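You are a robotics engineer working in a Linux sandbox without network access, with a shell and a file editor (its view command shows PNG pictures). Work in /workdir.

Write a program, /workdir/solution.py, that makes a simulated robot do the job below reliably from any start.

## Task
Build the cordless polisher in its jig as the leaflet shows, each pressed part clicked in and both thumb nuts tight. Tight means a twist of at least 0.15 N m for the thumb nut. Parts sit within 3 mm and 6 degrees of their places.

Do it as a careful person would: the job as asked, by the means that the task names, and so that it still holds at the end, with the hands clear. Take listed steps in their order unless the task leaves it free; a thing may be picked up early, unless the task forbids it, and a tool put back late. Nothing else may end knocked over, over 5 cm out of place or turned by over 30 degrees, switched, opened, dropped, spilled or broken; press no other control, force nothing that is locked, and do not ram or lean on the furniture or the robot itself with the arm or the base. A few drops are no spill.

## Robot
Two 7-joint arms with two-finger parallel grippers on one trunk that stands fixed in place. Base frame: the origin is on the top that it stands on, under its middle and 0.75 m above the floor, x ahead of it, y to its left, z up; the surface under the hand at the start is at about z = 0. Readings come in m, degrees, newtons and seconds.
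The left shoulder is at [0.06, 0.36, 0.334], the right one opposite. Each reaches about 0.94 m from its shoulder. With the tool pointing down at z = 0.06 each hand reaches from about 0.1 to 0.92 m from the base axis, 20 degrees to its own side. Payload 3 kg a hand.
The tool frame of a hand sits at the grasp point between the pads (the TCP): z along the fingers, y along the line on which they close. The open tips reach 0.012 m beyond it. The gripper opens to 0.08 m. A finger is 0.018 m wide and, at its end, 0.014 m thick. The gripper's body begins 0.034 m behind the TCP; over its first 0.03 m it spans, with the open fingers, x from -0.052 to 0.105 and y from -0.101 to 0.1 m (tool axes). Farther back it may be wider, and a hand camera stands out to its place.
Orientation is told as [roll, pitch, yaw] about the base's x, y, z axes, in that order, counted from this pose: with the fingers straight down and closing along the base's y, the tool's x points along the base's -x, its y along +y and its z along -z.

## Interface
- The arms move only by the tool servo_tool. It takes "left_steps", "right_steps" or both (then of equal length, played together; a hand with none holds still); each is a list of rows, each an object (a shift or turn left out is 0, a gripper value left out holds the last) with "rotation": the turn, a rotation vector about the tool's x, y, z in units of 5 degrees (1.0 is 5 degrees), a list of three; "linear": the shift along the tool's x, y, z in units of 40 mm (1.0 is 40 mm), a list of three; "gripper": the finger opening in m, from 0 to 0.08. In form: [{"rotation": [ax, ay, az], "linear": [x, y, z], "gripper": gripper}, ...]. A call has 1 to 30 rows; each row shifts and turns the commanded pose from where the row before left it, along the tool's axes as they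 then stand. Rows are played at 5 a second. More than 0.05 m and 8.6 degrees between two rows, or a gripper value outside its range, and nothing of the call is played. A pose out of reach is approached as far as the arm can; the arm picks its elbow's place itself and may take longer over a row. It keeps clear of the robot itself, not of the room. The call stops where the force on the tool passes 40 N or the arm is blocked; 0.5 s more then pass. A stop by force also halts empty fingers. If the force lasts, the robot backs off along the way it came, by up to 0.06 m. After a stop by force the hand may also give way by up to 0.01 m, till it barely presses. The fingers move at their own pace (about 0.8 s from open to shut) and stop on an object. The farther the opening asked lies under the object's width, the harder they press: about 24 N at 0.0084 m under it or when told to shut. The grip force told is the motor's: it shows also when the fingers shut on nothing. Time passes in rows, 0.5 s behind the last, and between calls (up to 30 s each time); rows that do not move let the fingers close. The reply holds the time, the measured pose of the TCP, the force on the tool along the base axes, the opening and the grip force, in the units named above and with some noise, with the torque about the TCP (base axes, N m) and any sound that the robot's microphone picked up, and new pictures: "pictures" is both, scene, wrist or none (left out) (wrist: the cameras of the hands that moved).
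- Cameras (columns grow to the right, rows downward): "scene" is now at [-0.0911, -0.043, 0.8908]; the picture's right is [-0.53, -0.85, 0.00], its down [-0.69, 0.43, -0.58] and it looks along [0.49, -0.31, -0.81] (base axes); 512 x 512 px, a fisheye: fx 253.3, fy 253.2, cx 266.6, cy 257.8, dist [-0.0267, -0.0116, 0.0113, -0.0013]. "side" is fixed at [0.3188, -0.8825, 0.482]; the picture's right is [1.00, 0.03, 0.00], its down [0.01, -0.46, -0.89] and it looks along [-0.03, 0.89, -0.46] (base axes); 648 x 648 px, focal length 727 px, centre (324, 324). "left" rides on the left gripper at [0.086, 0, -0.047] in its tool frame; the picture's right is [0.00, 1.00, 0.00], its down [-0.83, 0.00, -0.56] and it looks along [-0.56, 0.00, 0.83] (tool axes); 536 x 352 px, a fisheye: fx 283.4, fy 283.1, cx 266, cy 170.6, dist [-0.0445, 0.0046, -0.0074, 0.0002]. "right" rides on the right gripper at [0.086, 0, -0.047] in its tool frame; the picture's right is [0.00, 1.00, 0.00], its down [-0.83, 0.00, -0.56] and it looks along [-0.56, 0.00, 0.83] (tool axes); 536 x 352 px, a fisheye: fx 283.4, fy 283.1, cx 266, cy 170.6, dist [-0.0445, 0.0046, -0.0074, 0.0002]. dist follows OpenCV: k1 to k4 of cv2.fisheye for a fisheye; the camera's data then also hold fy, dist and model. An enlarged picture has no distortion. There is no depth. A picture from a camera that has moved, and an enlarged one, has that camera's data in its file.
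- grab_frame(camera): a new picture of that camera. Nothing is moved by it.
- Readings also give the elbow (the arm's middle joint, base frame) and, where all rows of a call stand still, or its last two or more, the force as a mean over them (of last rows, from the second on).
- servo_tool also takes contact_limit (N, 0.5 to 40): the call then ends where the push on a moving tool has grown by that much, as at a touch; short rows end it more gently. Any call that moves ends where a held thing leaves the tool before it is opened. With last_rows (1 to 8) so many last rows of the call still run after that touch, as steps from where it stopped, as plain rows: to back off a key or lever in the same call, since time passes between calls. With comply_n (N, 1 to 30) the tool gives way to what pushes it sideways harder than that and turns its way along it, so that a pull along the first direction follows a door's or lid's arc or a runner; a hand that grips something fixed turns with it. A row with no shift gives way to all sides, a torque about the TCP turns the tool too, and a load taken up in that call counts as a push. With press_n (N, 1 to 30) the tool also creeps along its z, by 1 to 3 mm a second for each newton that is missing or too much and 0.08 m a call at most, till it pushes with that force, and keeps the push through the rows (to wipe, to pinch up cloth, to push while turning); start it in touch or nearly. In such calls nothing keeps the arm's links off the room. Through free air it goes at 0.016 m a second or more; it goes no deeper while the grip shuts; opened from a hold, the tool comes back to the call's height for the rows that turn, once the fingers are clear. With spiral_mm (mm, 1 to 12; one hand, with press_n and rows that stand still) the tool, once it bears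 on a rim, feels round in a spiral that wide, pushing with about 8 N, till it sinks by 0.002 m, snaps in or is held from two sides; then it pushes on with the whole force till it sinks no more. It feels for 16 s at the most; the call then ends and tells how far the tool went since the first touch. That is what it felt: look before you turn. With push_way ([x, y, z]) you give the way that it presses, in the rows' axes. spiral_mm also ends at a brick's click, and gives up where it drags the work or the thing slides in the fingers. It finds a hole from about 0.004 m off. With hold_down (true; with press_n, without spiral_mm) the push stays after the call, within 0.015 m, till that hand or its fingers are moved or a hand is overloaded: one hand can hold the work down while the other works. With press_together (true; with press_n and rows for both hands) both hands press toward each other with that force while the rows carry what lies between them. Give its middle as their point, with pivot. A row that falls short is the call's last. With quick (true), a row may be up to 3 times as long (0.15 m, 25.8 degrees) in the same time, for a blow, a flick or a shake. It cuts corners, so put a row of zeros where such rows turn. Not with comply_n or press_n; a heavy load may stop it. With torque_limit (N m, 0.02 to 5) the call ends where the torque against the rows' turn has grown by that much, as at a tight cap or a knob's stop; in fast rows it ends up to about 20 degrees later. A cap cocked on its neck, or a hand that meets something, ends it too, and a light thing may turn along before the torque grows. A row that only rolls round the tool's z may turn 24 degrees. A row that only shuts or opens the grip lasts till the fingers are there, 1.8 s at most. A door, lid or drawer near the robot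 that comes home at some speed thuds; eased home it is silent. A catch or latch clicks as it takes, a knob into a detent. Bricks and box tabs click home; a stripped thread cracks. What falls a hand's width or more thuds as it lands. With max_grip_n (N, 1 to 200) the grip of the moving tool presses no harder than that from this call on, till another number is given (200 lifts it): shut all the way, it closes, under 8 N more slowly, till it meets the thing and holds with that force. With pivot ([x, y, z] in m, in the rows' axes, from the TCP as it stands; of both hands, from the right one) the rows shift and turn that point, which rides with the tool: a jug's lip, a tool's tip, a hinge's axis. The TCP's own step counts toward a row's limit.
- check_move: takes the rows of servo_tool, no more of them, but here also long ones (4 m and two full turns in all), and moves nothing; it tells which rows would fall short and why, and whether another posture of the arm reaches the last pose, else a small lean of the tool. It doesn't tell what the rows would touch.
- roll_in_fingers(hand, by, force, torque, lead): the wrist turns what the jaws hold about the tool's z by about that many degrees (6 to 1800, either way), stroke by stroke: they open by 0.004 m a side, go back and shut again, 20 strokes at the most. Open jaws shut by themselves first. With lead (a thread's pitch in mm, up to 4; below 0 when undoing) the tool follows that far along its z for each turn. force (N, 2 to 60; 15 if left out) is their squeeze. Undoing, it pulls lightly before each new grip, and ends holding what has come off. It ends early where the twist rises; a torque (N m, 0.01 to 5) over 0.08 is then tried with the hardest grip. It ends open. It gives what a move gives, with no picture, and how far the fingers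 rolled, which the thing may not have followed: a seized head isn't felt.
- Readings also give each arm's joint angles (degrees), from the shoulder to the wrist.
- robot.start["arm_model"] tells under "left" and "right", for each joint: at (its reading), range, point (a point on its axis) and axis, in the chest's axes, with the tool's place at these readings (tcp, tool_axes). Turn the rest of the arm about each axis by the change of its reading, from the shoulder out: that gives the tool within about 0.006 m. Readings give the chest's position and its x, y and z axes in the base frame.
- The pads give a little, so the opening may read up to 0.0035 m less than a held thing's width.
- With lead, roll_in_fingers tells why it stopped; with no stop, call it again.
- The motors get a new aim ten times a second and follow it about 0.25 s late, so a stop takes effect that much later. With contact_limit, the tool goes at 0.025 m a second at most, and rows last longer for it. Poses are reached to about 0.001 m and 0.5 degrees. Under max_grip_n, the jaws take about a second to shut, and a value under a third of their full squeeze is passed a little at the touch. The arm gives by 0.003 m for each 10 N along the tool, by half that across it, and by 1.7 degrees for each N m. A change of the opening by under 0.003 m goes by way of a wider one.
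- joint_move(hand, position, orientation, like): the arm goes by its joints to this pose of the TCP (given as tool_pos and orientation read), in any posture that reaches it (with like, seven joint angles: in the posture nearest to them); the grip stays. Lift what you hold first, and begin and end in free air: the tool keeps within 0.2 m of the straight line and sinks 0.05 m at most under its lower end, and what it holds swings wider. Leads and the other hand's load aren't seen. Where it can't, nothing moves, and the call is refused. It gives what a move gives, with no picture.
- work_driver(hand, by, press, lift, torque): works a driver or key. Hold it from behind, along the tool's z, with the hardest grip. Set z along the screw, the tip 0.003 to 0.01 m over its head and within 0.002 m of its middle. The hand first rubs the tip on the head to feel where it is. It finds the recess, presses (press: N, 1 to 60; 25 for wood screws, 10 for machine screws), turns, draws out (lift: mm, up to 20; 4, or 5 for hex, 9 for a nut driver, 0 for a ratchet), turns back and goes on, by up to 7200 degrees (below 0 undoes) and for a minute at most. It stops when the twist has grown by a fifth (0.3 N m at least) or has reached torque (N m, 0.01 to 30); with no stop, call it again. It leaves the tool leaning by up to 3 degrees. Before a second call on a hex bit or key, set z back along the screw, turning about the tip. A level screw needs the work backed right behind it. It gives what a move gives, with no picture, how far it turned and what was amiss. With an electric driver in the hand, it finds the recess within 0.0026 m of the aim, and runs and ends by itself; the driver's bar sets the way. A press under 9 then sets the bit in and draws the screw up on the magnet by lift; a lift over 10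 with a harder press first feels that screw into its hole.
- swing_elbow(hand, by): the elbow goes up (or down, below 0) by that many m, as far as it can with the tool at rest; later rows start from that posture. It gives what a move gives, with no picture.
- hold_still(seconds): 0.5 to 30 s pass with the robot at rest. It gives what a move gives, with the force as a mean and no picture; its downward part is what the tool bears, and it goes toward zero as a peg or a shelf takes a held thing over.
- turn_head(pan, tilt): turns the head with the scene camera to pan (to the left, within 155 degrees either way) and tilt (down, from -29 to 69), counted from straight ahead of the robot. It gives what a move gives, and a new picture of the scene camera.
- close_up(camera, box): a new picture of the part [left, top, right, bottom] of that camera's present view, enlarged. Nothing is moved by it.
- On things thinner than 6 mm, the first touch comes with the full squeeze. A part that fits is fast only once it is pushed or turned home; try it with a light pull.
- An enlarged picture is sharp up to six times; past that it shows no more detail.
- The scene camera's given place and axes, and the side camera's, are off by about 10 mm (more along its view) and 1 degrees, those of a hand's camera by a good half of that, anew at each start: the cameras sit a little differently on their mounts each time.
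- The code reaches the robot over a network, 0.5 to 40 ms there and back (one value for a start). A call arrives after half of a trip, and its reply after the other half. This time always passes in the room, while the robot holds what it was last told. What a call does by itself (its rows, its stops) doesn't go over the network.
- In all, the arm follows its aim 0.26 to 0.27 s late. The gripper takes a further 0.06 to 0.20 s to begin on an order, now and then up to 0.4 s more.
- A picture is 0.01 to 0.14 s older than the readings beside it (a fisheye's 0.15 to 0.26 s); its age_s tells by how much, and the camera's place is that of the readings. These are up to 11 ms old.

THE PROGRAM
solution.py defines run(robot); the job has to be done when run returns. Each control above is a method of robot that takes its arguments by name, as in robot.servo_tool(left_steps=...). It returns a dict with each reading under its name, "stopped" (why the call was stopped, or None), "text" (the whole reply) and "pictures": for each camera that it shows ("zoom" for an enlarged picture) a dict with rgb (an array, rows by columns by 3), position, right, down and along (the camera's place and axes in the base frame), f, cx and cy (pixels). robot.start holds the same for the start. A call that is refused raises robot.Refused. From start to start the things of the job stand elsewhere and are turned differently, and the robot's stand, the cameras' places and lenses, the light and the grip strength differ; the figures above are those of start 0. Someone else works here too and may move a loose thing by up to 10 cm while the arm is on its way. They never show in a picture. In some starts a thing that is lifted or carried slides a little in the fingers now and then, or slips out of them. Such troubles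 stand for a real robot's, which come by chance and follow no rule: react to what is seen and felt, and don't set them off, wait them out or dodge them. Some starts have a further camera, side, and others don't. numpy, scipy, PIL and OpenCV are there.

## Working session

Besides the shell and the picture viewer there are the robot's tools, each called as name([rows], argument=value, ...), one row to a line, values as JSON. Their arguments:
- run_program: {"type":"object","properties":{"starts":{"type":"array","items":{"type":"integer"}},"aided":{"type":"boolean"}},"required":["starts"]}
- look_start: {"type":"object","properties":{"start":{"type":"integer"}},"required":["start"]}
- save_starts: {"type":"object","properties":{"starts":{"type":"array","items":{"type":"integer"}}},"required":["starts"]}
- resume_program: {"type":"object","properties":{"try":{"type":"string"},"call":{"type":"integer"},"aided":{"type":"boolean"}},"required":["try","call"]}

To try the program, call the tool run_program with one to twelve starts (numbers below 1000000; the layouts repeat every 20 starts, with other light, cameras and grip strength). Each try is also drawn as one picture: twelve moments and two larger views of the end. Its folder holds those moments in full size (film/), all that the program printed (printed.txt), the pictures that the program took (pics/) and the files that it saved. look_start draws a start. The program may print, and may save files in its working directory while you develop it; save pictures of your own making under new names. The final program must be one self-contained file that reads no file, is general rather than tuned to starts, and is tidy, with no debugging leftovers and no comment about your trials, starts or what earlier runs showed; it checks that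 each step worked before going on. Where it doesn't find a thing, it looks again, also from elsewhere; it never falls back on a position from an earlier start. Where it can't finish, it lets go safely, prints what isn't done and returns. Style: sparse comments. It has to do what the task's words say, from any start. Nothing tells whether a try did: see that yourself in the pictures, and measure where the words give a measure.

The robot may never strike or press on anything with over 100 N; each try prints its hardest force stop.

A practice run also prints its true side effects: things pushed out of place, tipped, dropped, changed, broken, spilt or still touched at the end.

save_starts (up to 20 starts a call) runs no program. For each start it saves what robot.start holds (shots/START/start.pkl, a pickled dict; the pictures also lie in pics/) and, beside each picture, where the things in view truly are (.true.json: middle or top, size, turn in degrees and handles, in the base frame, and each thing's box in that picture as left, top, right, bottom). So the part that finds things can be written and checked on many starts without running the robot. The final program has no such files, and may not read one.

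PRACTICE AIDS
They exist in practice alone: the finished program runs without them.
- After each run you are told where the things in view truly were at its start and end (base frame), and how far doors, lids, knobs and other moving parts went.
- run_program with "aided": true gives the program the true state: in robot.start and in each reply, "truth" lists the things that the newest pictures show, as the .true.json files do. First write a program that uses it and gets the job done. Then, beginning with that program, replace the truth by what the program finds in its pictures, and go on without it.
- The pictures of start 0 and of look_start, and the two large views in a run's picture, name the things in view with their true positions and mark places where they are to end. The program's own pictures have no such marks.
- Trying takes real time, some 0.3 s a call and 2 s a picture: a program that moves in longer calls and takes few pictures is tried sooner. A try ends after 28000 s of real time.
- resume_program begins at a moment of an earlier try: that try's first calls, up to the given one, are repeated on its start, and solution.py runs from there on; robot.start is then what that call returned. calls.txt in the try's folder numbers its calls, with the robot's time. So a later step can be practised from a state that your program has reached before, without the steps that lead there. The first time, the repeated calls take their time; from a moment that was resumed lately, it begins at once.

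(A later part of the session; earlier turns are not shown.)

View /tmp/m.png

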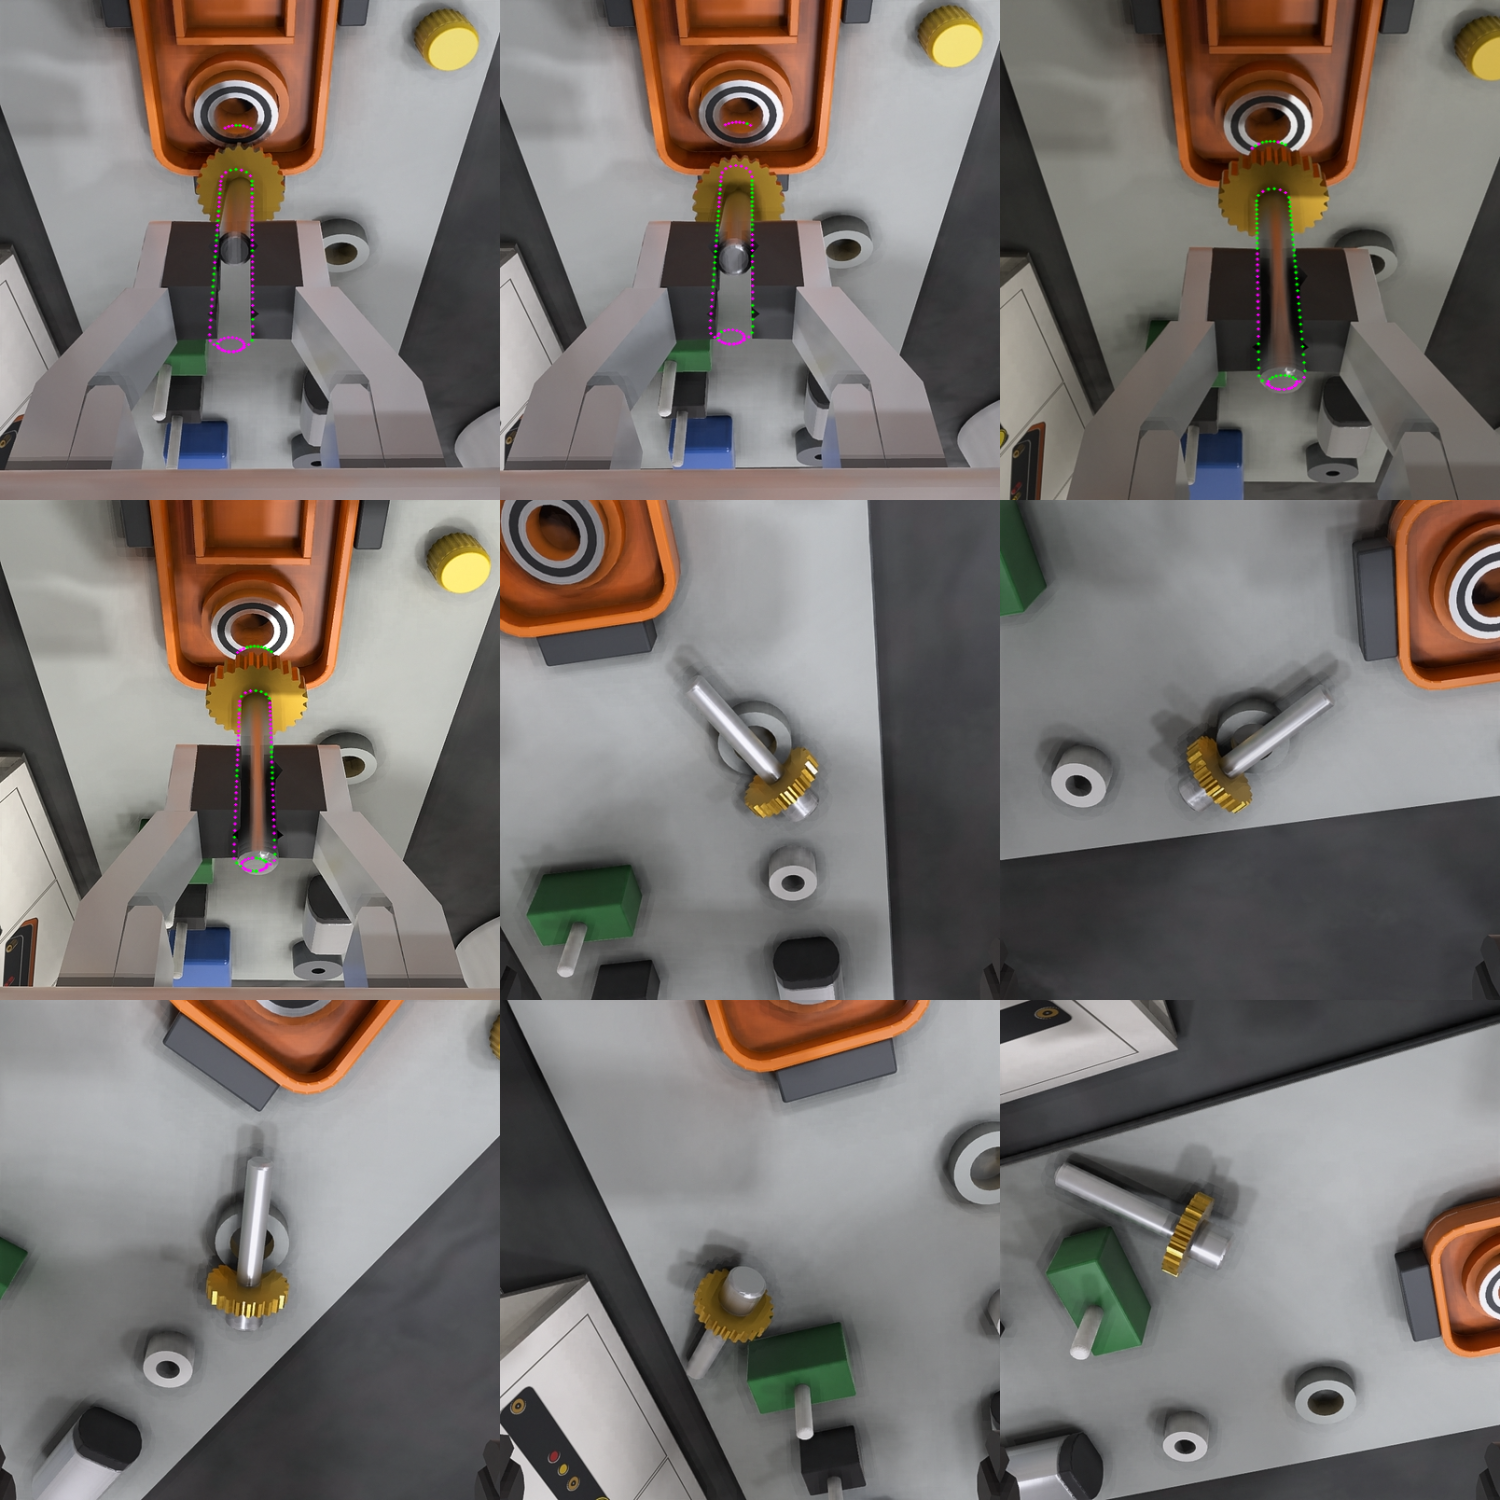

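```bash
cd /workdir/dev; wc -l p*.py; cat p2_arm.py
```

```text
   50 p0_dev.py
  642 p1_vision.py
  257 p2_arm.py
  912 p3_job.py
 1861 total


# ---------------------------------------------------------------- the arms

TIP = 12.2
HAND_BOXES = [(32, 32, 101, 34), (52, 0, 35, 34), (0, 105, 18, 34), (125, 125, 125, 165)]  # behind, ahead, aside, above


class Trouble(Exception):
    pass


def hand_pose(position, yaw, lean=0.0):
    return pose(position, rot('ZY', [yaw, lean]) @ DOWN)


def hang(tool, points=None):
    """How far the hand, or points that it holds, reach down under the TCP."""
    if points is None:
        points = [[x, 0, -above] for behind, ahead, _, above in HAND_BOXES + [(9, 9, 0, -TIP)] for x in (-behind, ahead)]
    return float(-(points @ tool[2, :3]).min())


def around(tool, points):
    return points[spacing(points, tool[:3, 3]) < 135 + 200 * np.hypot(*tool[:2, 2])]


def clearance(tool, opening, points, load=None):
    """The least distance, up to 12, from the hand with its load, or from their way down, to any of the points."""
    bottom = tool[2, 3] - max(hang(tool), hang(tool, load))
    x, y, z = apply(np.linalg.inv(tool), points[points[:, 2] > bottom - 12]).T
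    y = abs(y)
    boxes = [(b, a, -w, w, -above) for b, a, w, above in HAND_BOXES]
    boxes += [(w, w, opening / 2, opening / 2 + t, end) for w, t, end in ((9, 15, TIP), (10, 20, -4), (11, 27, -16))]
    if load is not None:
        boxes.append((-load[:, 0].min(), load[:, 0].max(), 0, abs(load[:, 1]).max(), load[:, 2].max()))
    gaps = [np.linalg.norm(np.maximum([np.maximum(-behind - x, x - ahead), np.maximum(near - y, y - far), z - end], 0), axis=0)
            for behind, ahead, near, far, end in boxes]
    return float(np.min(gaps, initial=12))


def room_for(tool, opening, points, load=None):
    """The clearance of a hand that comes straight down, however it leans."""
    heights = (0, 12, 24, 36) if tool[2, 2] > -0.95 else (0,)
    return min(clearance(moved(tool, z * UP), opening, points, load) for z in heights)


class Link:
    """The robot, its latest readings and what it has heard."""

    def __init__(self, robot):
        self.robot, self.reply = robot, dict(robot.start)
        self.events = set()

    def __call__(self, control, **arguments):
        DEV.count += 1  #DEV
        try:
            reply = getattr(self.robot, control)(**arguments)
        except self.robot.Refused as refusal:
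            raise Trouble(f'{control} was refused: {refusal}')
        self.reply.update(reply)
        for line in reply['text'].splitlines():
            if line.startswith('heard'):
                self.events.update(sound for sound in ('snap', 'pop') if sound in line)
        if 'left the tool' in (reply['stopped'] or ''):
            self.events.add('left the tool')
        DEV.note(self, control, arguments, reply)  #DEV
        return reply

    def noticed(self, event):
        """Whether this has happened since it was last asked. A part snaps home and pops loose."""
        came = event in self.events
        self.events.discard(event)
        return came


class Arm:
    """Each arm works across the robot's middle, as neither can reach down beside its own foot."""

    def __init__(self, link, hand):
        self.link, self.hand = link, hand
        self.side = 1 if hand == 'right' else -1
        self.foot = np.array([60.0, -360.0 * self.side])
        self.lens = link.robot.start['pictures'][hand]
        self.mount, self.white = np.zeros(6), None

    def reading(self, name):
        return np.array(self.link.reply[f'{self.hand}_{name}'], float)

    @property
    def tool(self):
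        return pose(self.reading('tool_pos') * 1000, rot('xyz', self.reading('orientation')) @ DOWN)

    @property
    def gap(self):
        return float(self.reading('finger_gap')) * 1000

    def unwound(self, yaw):
        return self.side * (wrap(self.side * yaw - 95) + 95)

    def angles(self, T):
        yaw, lean, roll = Rot.from_matrix(T[:3, :3] @ DOWN).as_euler('ZYX', degrees=True)
        return np.array([self.unwound(yaw), lean, roll])

    def bearing(self, point):
        """The direction from the arm's foot to a point, counted toward the far side."""
        return np.degrees(np.arctan2(self.side * (point[1] - self.foot[1]), point[0] - self.foot[0]))

    def twist(self, tool):
        return self.side * self.angles(tool)[0] - self.bearing(tool[:3, 3])

    def outward(self, housing):
        """The housing's middle, with x along it toward the side on which this arm works."""
        return housing @ flat([0, 0, 0], 0 if housing[1, 0] * self.side > 0 else 180)

    def path(self, goals, step=40.0, turn=8.0):
        """The poses from here through the goals, at most a step and a turn apart."""
        path = [self.tool]
        for goal in goals:
            start, a, b = path[-1][:3, 3], self.angles(path[-1]), self.angles(goal)
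            count = int(np.ceil(max(np.linalg.norm(goal[:3, 3] - start) / step, np.linalg.norm(b - a) / turn, 1) - 0.01))
            path += [pose(start + k * (goal[:3, 3] - start), rot('ZYX', a + k * (b - a)) @ DOWN)
                     for k in np.arange(1, count + 1) / count]
        return path

    def rows(self, goals, step=40.0, turn=8.0):
        path = self.path(goals, step, turn)
        changes = [np.linalg.inv(before) @ after for before, after in zip(path, path[1:])]
        return [{'linear': (change[:3, 3] / 40).tolist(),
                 'rotation': (Rot.from_matrix(change[:3, :3]).as_rotvec(degrees=True) / 5).tolist()} for change in changes]

    def plumb(self, drop, step):
        """Rows straight down (up below 0) that leave the rest of the commanded pose alone."""
        count = int(np.ceil(abs(drop) / step))
        return [{'linear': (-self.tool[2, :3] * drop / count / 40).tolist()} for _ in range(count)]

    def play(self, rows, **options):
        """Plays rows. True if a touch or a twist that was asked for ended them; other stops are trouble."""
        for i in range(0, len(rows), 30):
            stopped = self.link('servo_tool', **{f'{self.hand}_steps': rows[i:i + 30]}, **options)['stopped']
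            if stopped and (not options or any(word in stopped for word in ('left the', 'slipped', 'blocked'))):
                raise Trouble(stopped)
            if stopped:
                return True
        return False

    def reaches(self, goals):
        rows = self.rows(goals, 120, 40)
        if len(rows) > 30:
            return self.reaches(goals[::-2][::-1])
        return 'every row is in reach' in self.link('check_move', **{f'{self.hand}_steps': rows})['text']

    def move(self, *goals, step=40.0, opening=None, rest=0):
        rows = self.rows(goals, step)
        if opening is not None:
            rows[0]['gripper'] = min(opening, 80) / 1000
        for _ in range(2):
            self.play(rows + [{}] * rest)
            short = np.linalg.norm(self.tool[:3, 3] - goals[-1][:3, 3])
            if short > 4: log('   SHORT', self.tool[:3, 3] - goals[-1][:3, 3], self.reading('joint angles'), [l for l in self.link.reply['text'].splitlines() if not l.startswith(('left', 'right', 'chest', 'head'))])  #DEV
            if short < 7:
                return
            if short > 40:
                break
            rows = self.rows(goals[-1:], 10)
        raise Trouble('the arm fell short')

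    def settle(self, goal, points=((0, 0, TIP),), within=0.3):
        """Corrects the pose until the given points of the tool are over their places."""
        for tries_left in range(5, -1, -1):
            off = apply(goal, points) - apply(self.tool, points)
            if abs(off).max() > 8:
                raise Trouble('the arm fell short')
            if not tries_left or np.hypot(*off[:, :2].T).max() < within + 0.06 * (5 - tries_left):
                log('   settle', 5 - tries_left, off.ravel())  #DEV
                return
            self.play([{name: [0.7 * v for v in values] for name, values in row.items()} for row in self.rows([goal])])

    def descend(self, z, limit, step=1.5):
        """Goes straight down to a height. True if it met something on the way."""
        drop = self.tool[2, 3] - z
        return drop > 0.1 and self.play(self.plumb(drop, step), contact_limit=limit)

    def feel_for_hole(self):
        before = self.tool
        self.play([{}] * 5, press_n=6, spiral_mm=3, push_way=(-before[2, :3]).tolist())
        *aside, rise = (self.tool - before)[:3, 3]
        log('   SPIRAL', (self.tool - before)[:3, 3])  #DEV
        if np.hypot(*aside) > 4.5 and not (rise < -4 and 'snap' in self.link.events):
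            raise Trouble('the hand slid off while feeling for the hole')

    def rise(self, z, gently=0.0):
        height = z - self.tool[2, 3]
        if height > 1:
            gently = min(gently, height)
            self.play(self.plumb(-gently, 5) + self.plumb(gently - height, 30))

    def grip(self, opening):
        self.play([{'gripper': min(opening, 80) / 1000}])

    def holds(self, width):
        return abs(self.gap - width + 1) < 4 and self.reading('gripper_force') > 3

    def swing(self, T, like):
        orientation = Rot.from_matrix(T[:3, :3] @ DOWN).as_euler('xyz', degrees=True).tolist()
        for tries_left in (2, 1, 0):
            try:
                return self.link('joint_move', hand=self.hand, position=(T[:3, 3] / 1000).tolist(),
                                 orientation=orientation, like=like)
            except Trouble as trouble:
                log('TROUBLE swing', trouble)  #DEV
                if not tries_left:
                    raise

    def over_work(self, z):
        return hand_pose([300, 130 * self.side, z], 90 * self.side)

    def come(self, z):
        """Goes over the work with the elbow up."""
        T = self.over_work(z)
        turn = self.bearing(T[:3, 3])
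        self.swing(T, [turn, 5, 0, 122, 0, 53, turn - 90])

    def withdraw(self, z):
        """A swing by the joints dips, so the hand first goes well up; a stretched arm has to draw in for that."""
        self.rise(z)
        if self.side * self.tool[1, 3] > 150 or self.tool[2, 3] < z - 10:
            self.play(self.rows([self.over_work(z)]))
        self.come(z)

    def park(self):
        self.swing(hand_pose([200, -800 * self.side, 500], 0), [0, -36, -53, 111, -28, 92, -48])

    def picture(self, u, v, half):
        height, width = self.lens['rgb'].shape[:2]
        u, v = int(np.clip(u, half, width - half)), int(np.clip(v, half, height - half))
        for _ in range(3):
            before = self.tool
            time.sleep(0.3)  # a picture is up to 0.26 s older than its readings
            reply = self.link('close_up', camera=self.hand, box=[u - half, v - half, u + half, v + half])
            if np.linalg.norm((self.tool - before)[:3, 3]) < 0.45:
                break
            log('   moving', (self.tool - before)[:3, 3])  #DEV
        view = View(reply['pictures']['zoom'], self.tool[:3, 3], self.mount, self.white)
        DEV.keep(self, view)  #DEV
        return view

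    def look(self, point, radius):
        """An enlarged picture of what lies within `radius` of a point."""
        d = apply(np.linalg.inv(self.tool @ nudged(pose(CAMERA_AT, CAMERA_AXES), self.mount, CAMERA_AXES)), point)
        return self.picture(*to_pixels(self.lens, d), int(np.clip(self.lens['f'] * radius / np.linalg.norm(d), 45, 140)))

    def look_between_fingers(self):
        return self.picture(self.lens['cx'], np.inf, 115)

    def look_around(self):
        return self.picture(self.lens['cx'], 0, 140)
```

```bash
cd /workdir/dev; sed -n 1,520p p3_job.py
```

```text
# ---------------------------------------------------------------- the job

@dataclass(eq=False)
class Step:
    """Heights are those of the part's underside above the mat, except `tip`, which counts from that underside."""
    name: str
    kind: str
    u: float          # place along the housing
    seat: float
    entry: float      # where it would stand on the rim of its seat, or on its pin
    width: float      # between the fingers
    tip: float        # fingertips when it is held
    clicks: bool = False
    pin: Shape = None
    turns: tuple = (0, 180)   # hand's yaw against the housing when it is put in
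    offset: float = 0.0       # grip along the part
    leans: tuple = (0, -8, -16)

    @property
    def height(self):
        return SHAPES[self.kind].height


STEPS = [
    Step('ball bearing', 'bearing', SPINDLE_U, 4, 10, 26, 6, turns=(90, 270)),
    Step('geared spindle', 'spindle', SPINDLE_U, 4.3, 15, 8, 34, True),
    Step('spindle bush', 'bush', SPINDLE_U, 20.3, 62.3, 18, 3, pin=SPINDLE_PIN),
    Step('motor', 'motor', POCKETS['motor'][0], 4, 11, 28, 7, turns=(0,), offset=-11, leans=(-8, -16)),
    Step('switch', 'switch', POCKETS['switch'][0], 4, 11, 24, 11, True),
    Step('speed control', 'speed', POCKETS['speed'][0], 4, 11, 36, 12, True),
    Step('battery pack', 'battery', POCKETS['battery'][0], 4, 11, 38, 11),
    Step('top shell', 'lid', 0, RIM_Z, 41, 56, 9, leans=(0,)),
    Step('first thumb nut', 'nut', STUD_US[0], LID_Z, 47, 19.5, 3, pin=STUD_PIN, leans=(0,)),
    Step('second thumb nut', 'nut', STUD_US[1], LID_Z, 47, 19.5, 3, pin=STUD_PIN, leans=(0,)),
    Step('power button', 'button', POCKETS['switch'][0], 38.2, 47, 17, 3, True, STEM_PIN),
    Step('speed wheel', 'wheel', POCKETS['speed'][0], 38.7, 47, 16, 3, True, STEM_PIN),
    Step('balance ring', 'ring', SPINDLE_U, LID_Z, 62.3, 32, 3, pin=SPINDLE_PIN),
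    Step('backing plate', 'plate', SPINDLE_U, 50, 62.3, 50, 8, True, SPINDLE_PIN),
    Step('polishing pad', 'pad', SPINDLE_U, 71, 77, 56, 8, True, PLATE_PIN),
]
JIG = np.vstack([HOUSING.lines[:, :3], fill(264, 46, FLOOR_Z, step=5)] + [circle(3, 47, u) for u in STUD_US]
                + [fill(164, 10, 12, step=4) + [0, v, 0] for v in (-34, 34)]
                + [fill(11, 34, 12, u, 4) for u in (-143.5, 143.5)])
HOVER, MAT_EDGE = 85.0, 112.0
POSSIBLE, LIKELY, CLEAR, SURE = 0.5, 0.58, 0.72, 0.85  # merits of a sighting


def bulk(kind):
    """Points on the upper side of a part."""
    shape = SHAPES[kind]
    points = np.vstack([shape.face, *shape.solids] + [rim[::3, :3] for rim in shape.rims])
    return np.vstack([points, fill(274, 56, 24, step=5)]) if kind == 'lid' else points


def aligned(kind, T, like):
    """The same pose of a part, counted with the heading nearest to that of `like`."""
    period = SHAPES[kind].period
    return flat(T[:3, 3], heading(like) + (wrap(heading(T) - heading(like), period) if period else 0))


def alike(kind, a, b):
    return np.linalg.norm((a - b)[:3, 3]) < 4 and abs(wrap(heading(aligned(kind, a, b)) - heading(b))) < 5


def near(a, b):
    return np.hypot(*(a - b)[:2, 3]) < 12


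def tumbled(kind, T):
    return kind != 'lid' and tilt(T) > 30


def askew(kind, pitch):
    """How far from upright a part is when it is pitched by this angle."""
    return abs(wrap(pitch, 180 if SHAPES[kind].reversible else 360))


def levelled(step, T):
    """The upright pose that has the gripped stretch of a leaning part in the same place."""
    waist = (step.tip + 3) * UP
    return flat(apply(T, waist) - waist, heading(T))


class Missed(Trouble):
    pass


class Lost(Trouble):
    pass


class Job:
    def __init__(self, robot):
        self.link = Link(robot)
        self.arms = [Arm(self.link, hand) for hand in ('left', 'right')]
        self.arm = self.housing = None
        self.sightings = {kind: [] for kind in SHAPES}
        self.homes = {}       # where the parts lay at first
        self.fixtures = []
        self.done = []
        self.held = None      # pose of the part in the hand
        self.lost = None      # where the part in work is to be looked for
        self.stuck = None     # a step whose part could not be pressed home
        self.setbacks = 0

    @property
    def mat(self):
        return self.housing[2, 3]

    def whim(self, count=None):
        """A random cost that grows with each setback, so that a way that failed is not taken again and again."""
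        return self.setbacks * np.random.random(count)

    def seat(self, step):
        return self.housing @ flat([step.u, 0, step.seat])

    # -------------------------------------------------------- getting about

    def use(self, arm):
        if arm is not self.arm:
            if self.arm:
                self.arm.withdraw(320)
                self.arm.park()
            self.arm = arm
            arm.come(330)
        elif abs(arm.reading('joint angles')[[2, 4]]).max() > 25 and self.held is None:
            arm.withdraw(200)

    def arms_for(self, place):
        return sorted(self.arms, key=lambda arm: -np.linalg.norm(place[:2] - arm.foot) - 150 * (arm is self.arm))

    def safe_height(self, *goals):
        tallest = max([62] + [step.seat + step.height for step in self.done])
        below = [hang(T) for T in (self.arm.tool, *goals)] + ([] if self.held is None else [np.linalg.norm(self.held[:3, 3])])
        return (6 if self.housing is None else self.mat) + tallest + 12 + max(below)

    def way_to(self, goal):
        z, here = self.safe_height(goal), self.arm.tool
        way = [at_height(here, z)] * int(here[2, 3] < z - 3) + [at_height(goal, z)] * int(goal[2, 3] < z - 3)
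        return way + [goal]

    def obstacles(self, but=None):
        points = [apply(self.housing, JIG)] + [apply(holder, circle(12, 10)) for holder in self.fixtures]
        points += [apply(self.seat(step), bulk(step.kind)) for step in self.done]
        points += [apply(T, bulk(kind)) for kind in SHAPES for T in self.wanted(kind) if but is None or not near(T, but)]
        return np.vstack(points)

    def outreach(self, tool):
        """How far the hand's body stands out beyond the housing's axis, away from the robot."""
        body = apply(tool, [[105, 0, -40], [0, 101, -40], [0, -101, -40]])[:, 0].max()
        return max(body, apply(tool, [0, 0, -200])[0] + 30) - self.housing[0, 3]

    def beyond(self, edge):
        """Stands in for whatever is on the bench past the mat."""
        return apply(self.housing, fill(1200, 120, 95, step=12) - [0, (edge + 60) * np.sign(self.housing[1, 0]), 0])

    def carry(self, step, goal):
        """Takes the held part to a pose of the hand, clear of all things but no higher than need be."""
        arm, load = self.arm, apply(self.held, np.vstack([bulk(step.kind), np.zeros(3)]))
        points = np.vstack([self.obstacles(), self.beyond(max(MAT_EDGE, self.outreach(arm.tool) + 10))])

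        def lowest(T):
            about, heights = around(T, points), self.mat + 14 + max(hang(T), hang(T, load)) + np.arange(0, 190, 3)
            return heights[bisect(heights[:-1], 9, key=lambda z: room_for(at_height(T, z), arm.gap + 1, about, load))]

        def route(v):
            ends = [arm.tool, at_height(goal, arm.tool[2, 3])]
            across = self.housing[:3, 1]
            lane = [moved(T, across * (v - across @ (T - self.housing)[:3, 3])) for T in ends if v is not None]
            path = arm.path(lane + ends[1:], 20)
            heights = [lowest(T) for T in path]
            heights[-1] = max(heights[-1], goal[2, 3])
            return [at_height(T, max(heights[max(i - 1, 0):i + 2])) for i, T in enumerate(path)] + [goal]

        def exposure(way):
            places = np.array([T[:3, 3] for T in [arm.tool] + way])
            return np.linalg.norm(np.diff(places, axis=0), axis=1) @ (places[1:, 2] - self.mat - load[:, 2].max()) ** 2

        def passable(way):
            return all(arm.reaches([moved(T, [-6, 0, 0]) for T in way[first:-1:2]] + [goal]) for first in (2, 3))
        direct = route(None)
        lanes = [] if step.kind == 'lid' or self.setbacks > 1 else [route(v) for v in range(-80, 81, 20)]
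        way = next(way for way in sorted(lanes + [direct], key=exposure) if way is direct or passable(way))
        log('   carry', np.array([T[2, 3] - self.mat - load[:, 2].max() for T in way]).round().astype(int).tolist(), 'x', np.array([T[0, 3] for T in way])[[0, len(way) // 2, -1]].round(), '%.2f' % (exposure(way) / exposure(direct)))  #DEV
        arm.rise(way[0][2, 3], gently=15)
        arm.move(*way[1:], step=24, rest=1)

    # -------------------------------------------------------- finding things

    def begin(self):
        for arm in self.arms:
            arm.rise(420)
        self.arms[1].park()
        guess = self.first_glance()
        for arm in self.arms:
            self.use(arm)
            self.measure_housing(guess if self.housing is None else self.housing)
            for u in (70, 190, 300):
                for kind, merit, T in self.survey(u, 0, [kind for kind in SHAPES if not self.sure_of(kind)]):
                    self.remember(kind, merit, T)
        self.homes = {kind: self.wanted(kind) for kind in SHAPES}
        for kind, known in self.sightings.items():
            del known[len(self.homes[kind]):]

    def first_glance(self):
        for pan, tilt in ((0, 67), (-30, 60), (30, 60), (0, 50)):
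            guess = spot_housing(View(self.link('turn_head', pan=pan, tilt=tilt)['pictures']['scene']))
            if guess is not None:
                return guess
        raise Trouble('the lower shell was not found')

    def visit(self, way):
        """Follows a way with the open hand, if the arm can."""
        if not self.arm.reaches(way):
            return False
        try:
            self.arm.move(*way, opening=80, rest=2)
        except Trouble as trouble:
            log('TROUBLE visit', trouble)  #DEV
            self.arm.withdraw(200)
            return False
        return True

    def view_of(self, target, radius, yaw, lean=0):
        """Takes the hand's camera to face a place. Gives its picture, or None if the arm does not get there."""
        axes = hand_pose(target, yaw, lean)[:3, :3]
        goal = pose(target - axes @ (CAMERA_AT + 185 * CAMERA_AXES[:, 2]), axes)
        if self.housing is not None:
            goal[0, 3] = max(goal[0, 3], self.housing[0, 3] - 80) - max(0, self.outreach(goal) - MAT_EDGE - 45)
        inward = np.r_[self.arm.foot - target[:2], 0] / np.linalg.norm(self.arm.foot - target[:2])
        if any(self.visit(self.way_to(moved(goal, pull * inward))) for pull in (0, 45, 90)):
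            return self.arm.look(target, radius)

    def measure_housing(self, guess):
        arm, views, poses = self.arm, [], []
        stations = [(60, -90, 0), (65, 0, -20), (-60, 0, 15), (-60, 90, 0)]
        for u, turn, lean in stations + [(0, turn + 20, lean) for _, turn, lean in stations]:
            line = self.arm.outward(guess)
            tag('cal')  #DEV
            view = self.view_of(apply(line, [u, 0, 12]), 78, heading(line) + turn * arm.side, lean)
            T, support = find_housing(view, guess) if view else (None, 0)
            if support < 0.4:
                continue
            log('cal view', desc(T), round(support, 2))  #DEV
            views.append((view, support))
            poses.append(T)
            guess = T
            if len(views) >= 4:
                arm.mount, housing, supports = calibrate([v for v, _ in views], poses, None if self.housing is None else self.mat)
                log('CAL', arm.hand, arm.mount, desc(housing), np.array(supports))  #DEV
                kept = [together / alone for together, (_, alone) in zip(supports, views)]
                if min(kept) > 0.8:
                    break
                del views[np.argmin(kept)], poses[np.argmin(kept)]
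        else:
            raise Trouble(f'the {arm.hand} camera could not measure the lower shell')
        views = [view for view, _ in views]
        if self.housing is None:
            arm.mount, housing, _ = calibrate(views, poses, self.feel_mat(housing))
            log('CAL', arm.hand, arm.mount, desc(housing), np.array(_))  #DEV
        self.housing = housing
        beside = np.vstack([fill(200, 6, 0, step=4) + [0, v, 0] for v in (-50, 50)])
        arm.white = np.median(np.vstack([view.colours(apply(housing, beside)) for view in views]), 0)

    def feel_mat(self, housing):
        """The mat's height, from a touch on a stud."""
        arm, top = self.arm, apply(housing, [STUD_US[0], 0, STUD_Z + TIP])
        arm.move(*self.way_to(hand_pose(top + 8 * UP, heading(arm.outward(housing)))), step=25, opening=0)
        touched = arm.descend(top[2] - 4, 4, 1)
        off = arm.tool[2, 3] - top[2]
        log('   floor', touched, '%.2f' % (housing[2, 3] + off), arm.reading('force'))  #DEV
        arm.rise(self.safe_height())
        arm.grip(80)
        return housing[2, 3] + off * (touched and abs(off) < 3)

    def measure_studs(self):
        """Sets the housing's pose by its two studs."""
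        found = []
        for u in STUD_US:
            foot = self.housing @ flat([u, 0, 0])
            goal = hand_pose(foot[:3, 3] + (45 + HOVER) * UP, heading(self.arm.outward(self.housing)))
            self.arm.move(*self.way_to(goal), rest=2)
            found.append(self.find_pin(STUD_PIN, foot, 42))
        if all(T is not None for T in found):
            first, second = (T[:3, 3] for T in found)
            way = (first - second) / np.linalg.norm(first - second)
            self.housing = flat((first + second - sum(STUD_US) * way) / 2, np.degrees(np.arctan2(way[1], way[0])))
            log('   studs', desc(self.housing), '%.1f' % np.linalg.norm(first - second))  #DEV

    def find_pin(self, shape, foot, height):
        tag('pin', height, foot)  #DEV
        T, support = fit([self.arm.look(foot[:3, 3] + height * UP, 25)], shape, foot, [2, 2, 0, 0, 0, 0])
        log('   pin', round(support, 2), (T - foot)[:2, 3], T[:2, 3])  #DEV
        return T if support > 0.55 else None

    def survey(self, u, v, kinds):
        """Looks out along the mat from a place given against the housing. Gives (kind, merit, pose) of what it sees."""
        line = self.arm.outward(self.housing)
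        way = self.way_to(hand_pose(apply(line, [u, v, 185]), heading(line)))
        if not kinds or not self.visit(way):
            return []
        tag('survey')  #DEV
        view = self.arm.look_around()
        origin = view.camera[:3, 3]
        middle = np.r_[origin[:2] + line[:2, 0] * 0.55 * origin[2], self.mat]
        return [(kind, merit, T) for kind in kinds for merit, T in find(view, kind, middle, 0.7 * origin[2])
                if -175 < T[0, 3] - self.housing[0, 3] < MAT_EDGE + 10]

    def taken(self, kind, merit, T):
        """Whether a spot is known to hold something else."""
        others = [self.seat(step) for step in self.done if abs(self.seat(step)[2, 3] - T[2, 3]) < 8 and step.kind != 'lid']
        others += [other for known in self.sightings.values() for better, other in known if better >= merit]
        return any(near(T, other) for other in others + self.fixtures * (kind != 'spindle'))

    def remember(self, kind, merit, T):
        """Each spot is taken for the part that it looks most like."""
        if merit >= LIKELY and not self.taken(kind, merit, T):
            self.forget(T)
            self.sightings[kind] = sorted(self.sightings[kind] + [(merit, T)], key=lambda known: -known[0])

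    def forget(self, T):
        for known in self.sightings.values():
            known[:] = [(merit, other) for merit, other in known if not near(T, other)]

    def sure_of(self, kind):
        return sum(merit > SURE for merit, _ in self.sightings[kind]) >= sum(step.kind == kind for step in STEPS)

    def wanted(self, kind):
        return [T for _, T in self.sightings[kind][:sum(s.kind == kind and s not in self.done for s in STEPS)]]

    def afloat(self, kind, T):
        """Whether nothing is known to bear a part in this pose."""
        body, points = apply(T, bulk(kind)), self.obstacles(T)
        under = points[spacing(points, body.mean(0)) < spacing(body, body.mean(0)).max() + 3]
        return not self.mat - 9 < body[:, 2].min() < under[:, 2].max(initial=self.mat) + 3

    def views_of(self, target, radius):
        arm = self.arm
        for twist, lean in ((10, 0), (100, 0), (55, 0), (-40, -20), (40, -20), (0, -35), (145, 0)):
            view = self.view_of(target, radius, arm.side * (arm.bearing(target) + twist), lean)
            if view:
                yield view

    def hunt(self, step, place, reach):
        """Looks at a place from several sides for a part that may lie anyhow. Gives the best (merit, pose)."""
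        self.use(self.arms_for(place)[0])
        kind, seat, shape, levels = step.kind, self.seat(step), SHAPES[step.kind], [0]
        if spacing(apply(self.housing, JIG), place).min() < reach:
            levels += [RIM_Z] + [LID_Z] * (step.seat >= RIM_Z)
        target = np.r_[place[:2], self.mat + 10 + np.mean(levels)]
        tag('hunt', step.kind, target)  #DEV
        stations = self.views_of(target, reach + 15 + 60 * (kind == 'lid'))
        views = list(islice(stations, 2))
        if len(views) < 2:
            return 0.0, seat
        built = [self.seat(other) for other in self.done if other.u != step.u and other.kind != 'lid']

        def rated(found):
            merit, T = found
            doubtful = any(near(T, other) for other in built) or self.afloat(kind, T)
            if merit > 0.45: log('     cand', round(merit, 2), desc(T), 'tilt %.1f' % tilt(T), 'doubt' * int(doubtful), 'taken' * self.taken(kind, merit, T))  #DEV
            known = self.taken(kind, merit, T) or any(near(T, other) for other in self.wanted(kind))
            return 0.0 if known else merit - 0.25 * doubtful, T
        expected = [moved(seat, rise * UP) for rise in np.arange(0, step.entry - step.seat + 2, 2)]
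        found = find_in_space(views, kind, [np.r_[place[:2], self.mat + z] for z in levels], reach, expected)
        merit, T = best_of([(0.0, seat), *map(rated, found)])
        if merit < SURE and kind != 'lid':
            views += islice(stations, 1)
            log('     tumbled search')  #DEV
            for other in map(rated, find_tumbled(views, kind, target + 15 * UP, reach, self.mat)):
                if other[0] > merit + 0.03:
                    merit, T = other
                if other[0] > CLEAR:
                    break
        log('   hunt', place[:2].round(), reach, round(merit, 2), desc(T), 'tilt %.1f' % tilt(T), DEV.truth(step, T))  #DEV
        if abs(T[2, 3] - self.mat) < 1.5 and tilt(T) < 8:
            T = flat(np.r_[T[:2, 3], self.mat], heading(T))
            T, _ = fit(views, shape, T, [2, 2, 0, 0, 0, 2 * bool(shape.period)])
        return merit, T if tilt(T) > 4 else flat(T[:3, 3], heading(T))

    def leads(self, step, place):
        """Places worth a close look, with their reach: where a part was last, what surveys show, the whole mat."""
        yield place, 55
        patches = [apply(self.housing, [u, v, 0]) for u in range(-400, 401, 100) for v in (-100, 0, 100)]
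        tried, stations = [], list(product(self.arms, (-30, 70, 180, 300, 400), (0, 75, -50)))
        stations += [(None, patch, 0) for patch in patches]

        def remoteness(station):
            arm, u, v = station
            if arm is None:
                return np.linalg.norm(u - place) + 100
            middle = apply(arm.outward(self.housing), [u + 50, 2 * v * arm.side, 0])
            return np.linalg.norm(middle - place) + 100 * (arm is not self.arm)
        while stations:
            arm, u, v = stations.pop(min(range(len(stations)), key=lambda i: remoteness(stations[i])))
            if arm is None:
                yield u, 55
                continue
            self.use(arm)
            for kind, merit, T in self.survey(u, v * arm.side, [step.kind])[:2]:
                if merit > 0.45 and not self.taken(kind, merit, T) and not any(near(T, other) for other in tried):
                    tried.append(T)
                    yield T[:3, 3], 20

    def search(self, step):
        last, self.lost = self.seat(step)[:3, 3] if self.lost is None else self.lost, None
        best = 0.0, None
        for place, reach in self.leads(step, last):
            found = self.hunt(step, place, reach)
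            if 0.4 < found[0] < CLEAR and reach > 20:
                found = self.hunt(step, apply(found[1], step.height / 2 * UP), 20)
            best = best_of([best, found])
            if best[0] > CLEAR:
                break
        if best[0] < LIKELY:
            raise Lost(f'the {step.name} was not found')
        self.remember(step.kind, 1.0, best[1])

    def locate(self, step):
        if self.lost is not None or not self.sightings[step.kind]:
            self.search(step)
        return min(self.wanted(step.kind), key=lambda T: np.linalg.norm((T - self.seat(step))[:2, 3]))

    def look_at(self, step, T):
        radius = min(np.hypot(*bulk(step.kind)[:, :2].T).max(), 60)
        return self.arm.look(T[:3, 3] + step.height / 2 * UP, radius + step.height / 3 + 12)

    def inspect(self, step, T):
        """A close look at a loose part. Gives its pose, or None if it is not where it was seen before."""
        tag('inspect', step.kind, T)  #DEV
        found = find(self.look_at(step, T), step.kind, T[:3, 3], 8, T)
        log('   inspect', [(round(float(m), 2), desc(T), DEV.truth(step, T)) for m, T in found[:1]], np.array([m for m, T in found[1:3]]))  #DEV
        found = [seen for merit, seen in found if merit > max(POSSIBLE, found[0][0] - 0.1) and alike(step.kind, seen, T)]
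        return aligned(step.kind, found[0], T) if found else None

    # -------------------------------------------------------- picking up

    def placing_turn(self, step):
        arm, along = self.arm, heading(self.housing)
        if step.kind == 'nut':
            return self.stroke_start(step) - along
        return min(step.turns, key=lambda turn: abs(arm.side * arm.unwound(along + turn) - 120))

    def grasp(self, step, T, yaw, lean, lift=0):
        height = step.tip + lift + TIP * np.cos(np.radians(lean)) + 9 * abs(np.sin(np.radians(lean)))
        return hand_pose(apply(levelled(step, T), [step.offset, 0, height]), yaw, lean)

    def upright_grasps(self, step, T):
        """Ways to take a part that stands or leans, as (cost, hand's pose, width, whether the hold is a poor one)."""
        shape = SHAPES[step.kind]
        yaws = heading(T) + self.placing_turn(step) + np.arange(0, 360, shape.period) if shape.period else np.arange(0, 360, 15)
        lifts = [0] + [lift for lift in (2, 4, 6) if step.tip + lift < min(step.height, shape.face[0, 2]) - 2.4]
        for yaw, lean, lift in product(yaws, step.leans, lifts):
            tool = self.grasp(step, T, yaw, lean, lift)
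            cant = abs(tool[:3, 1] @ T[:3, 2])
            yield abs(lean) / 4 + 25 * cant + (lift and 10 + lift), tool, step.width + 12 * cant, lift or tilt(T) > 4

    def tumbled_grasps(self, step, T):
        """Ways to take a tumbled part so that leaning the hand turns it up again."""
        shape = SHAPES[step.kind]
        core, body = shape.solids[0], apply(T, np.vstack(shape.solids))
        waist = apply(T, (core.min(0) + core.max(0)) / 2)
        top = body[:, 2].max() if shape.period else waist[2] + abs(T[2, 2]) * np.ptp(core[:, 2]) / 2
        floor = np.clip(body[:, 2].min(), self.mat - 6, self.mat)
        for yaw in range(0, 360, 5 if shape.period or abs(T[2, 2]) < 0.7 else 15):
            forward, side = rot('z', yaw).T[:2]
            across = abs(side @ T[:3, :3])
            cant = np.sqrt(max(0, 1 - across[:2].max() ** 2)) if shape.period else across[2]
            extent = (apply(T, core) if step.kind == 'spindle' else body) @ side
            if cant > 0.4 or np.ptp(extent) > 72:
                continue
            middle = waist + side * ((extent.max() + extent.min()) / 2 - waist @ side)
            pitch = np.degrees(np.arctan2(T[:3, 2] @ forward, T[2, 2]))
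            for lean, lift in product((-30, -25, -20, -10, 0, 15, 30, 40), (0, 3, 6, 12)):
                tool = hand_pose(middle, yaw, lean)
                tool[2, 3] = max(waist[2] + 3, floor + 1.5 + hang(tool)) + lift
                tips = apply(tool, [[-9, 0, TIP], [9, 0, TIP]])[:, 2].min()
                if tips < top - 3.5 and apply(np.linalg.inv(tool), body)[:, 2].min() > -30:
                    left = askew(step.kind, pitch + np.arange(-20, 61) - lean).min()
                    shallow = max(0, tips - waist[2] + 5)
                    yield max(left, 5) / 3 + abs(lean) / 12 + 25 * cant + lift / 4 + shallow / 2, tool, np.ptp(extent), True

    def plan(self, step, T):
        """The best grasp that is free and in reach, as (hand's pose, opening, whether the hold is a poor one), or None."""
        arm, points, options = self.arm, self.obstacles(T), []
        grasps = self.tumbled_grasps if tumbled(step.kind, T) else self.upright_grasps
        for (cost, tool, width, poor), spare in product(grasps(step, T), (14, 8)):
            twist = arm.twist(tool)
            room = room_for(tool, width + spare, around(tool, points)) if -105 < twist < 195 else 0
            if room > 0.8:
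                cost += max(0, 7 - room) + abs(twist - 50) / 50 + (14 - spare) / 3 + max(0, self.outreach(tool) - MAT_EDGE) / 20
                options.append((cost + self.whim(), tool, width + spare, poor))
        tried, barely = set(), None
        for _, tool, opening, poor in sorted(options, key=lambda option: option[0]):
            way, stance = self.way_to(moved(tool, HOVER * UP)) + [tool], tuple(np.round(arm.angles(tool) / [14, 4, 90]))
            if stance not in tried and arm.reaches(way):
                log('   plan', arm.angles(tool)[:2], tool[:3, 3], poor, round(opening, 1), 'tried', len(tried), 'room %.1f' % room_for(tool, opening, points))  #DEV
                if arm.reaches(way + [moved(tool, shift) for shift in ([-3, 3, -1.5], [-3, -3, -1.5])]):
                    return tool, opening, poor
                barely = barely or (tool, opening, poor)
            tried.add(stance)
        return barely

    def approach(self, step):
        """Brings the open fingers over the part. Gives the part's pose, the grasp and whether that is a poor one."""
        for first in (True, False):
            T = self.locate(step)
            self.lost = T[:3, 3]
            self.forget(T)
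            for arm in self.arms_for(T[:3, 3]):
                self.use(arm)
                choice = self.plan(step, T)
                if choice:
                    break
            if not choice:
                raise Lost(f'no way was found to take the {step.name}')
            tool, opening, poor = choice
            arm.move(*self.way_to(moved(tool, HOVER * UP)), opening=opening, rest=2)
```

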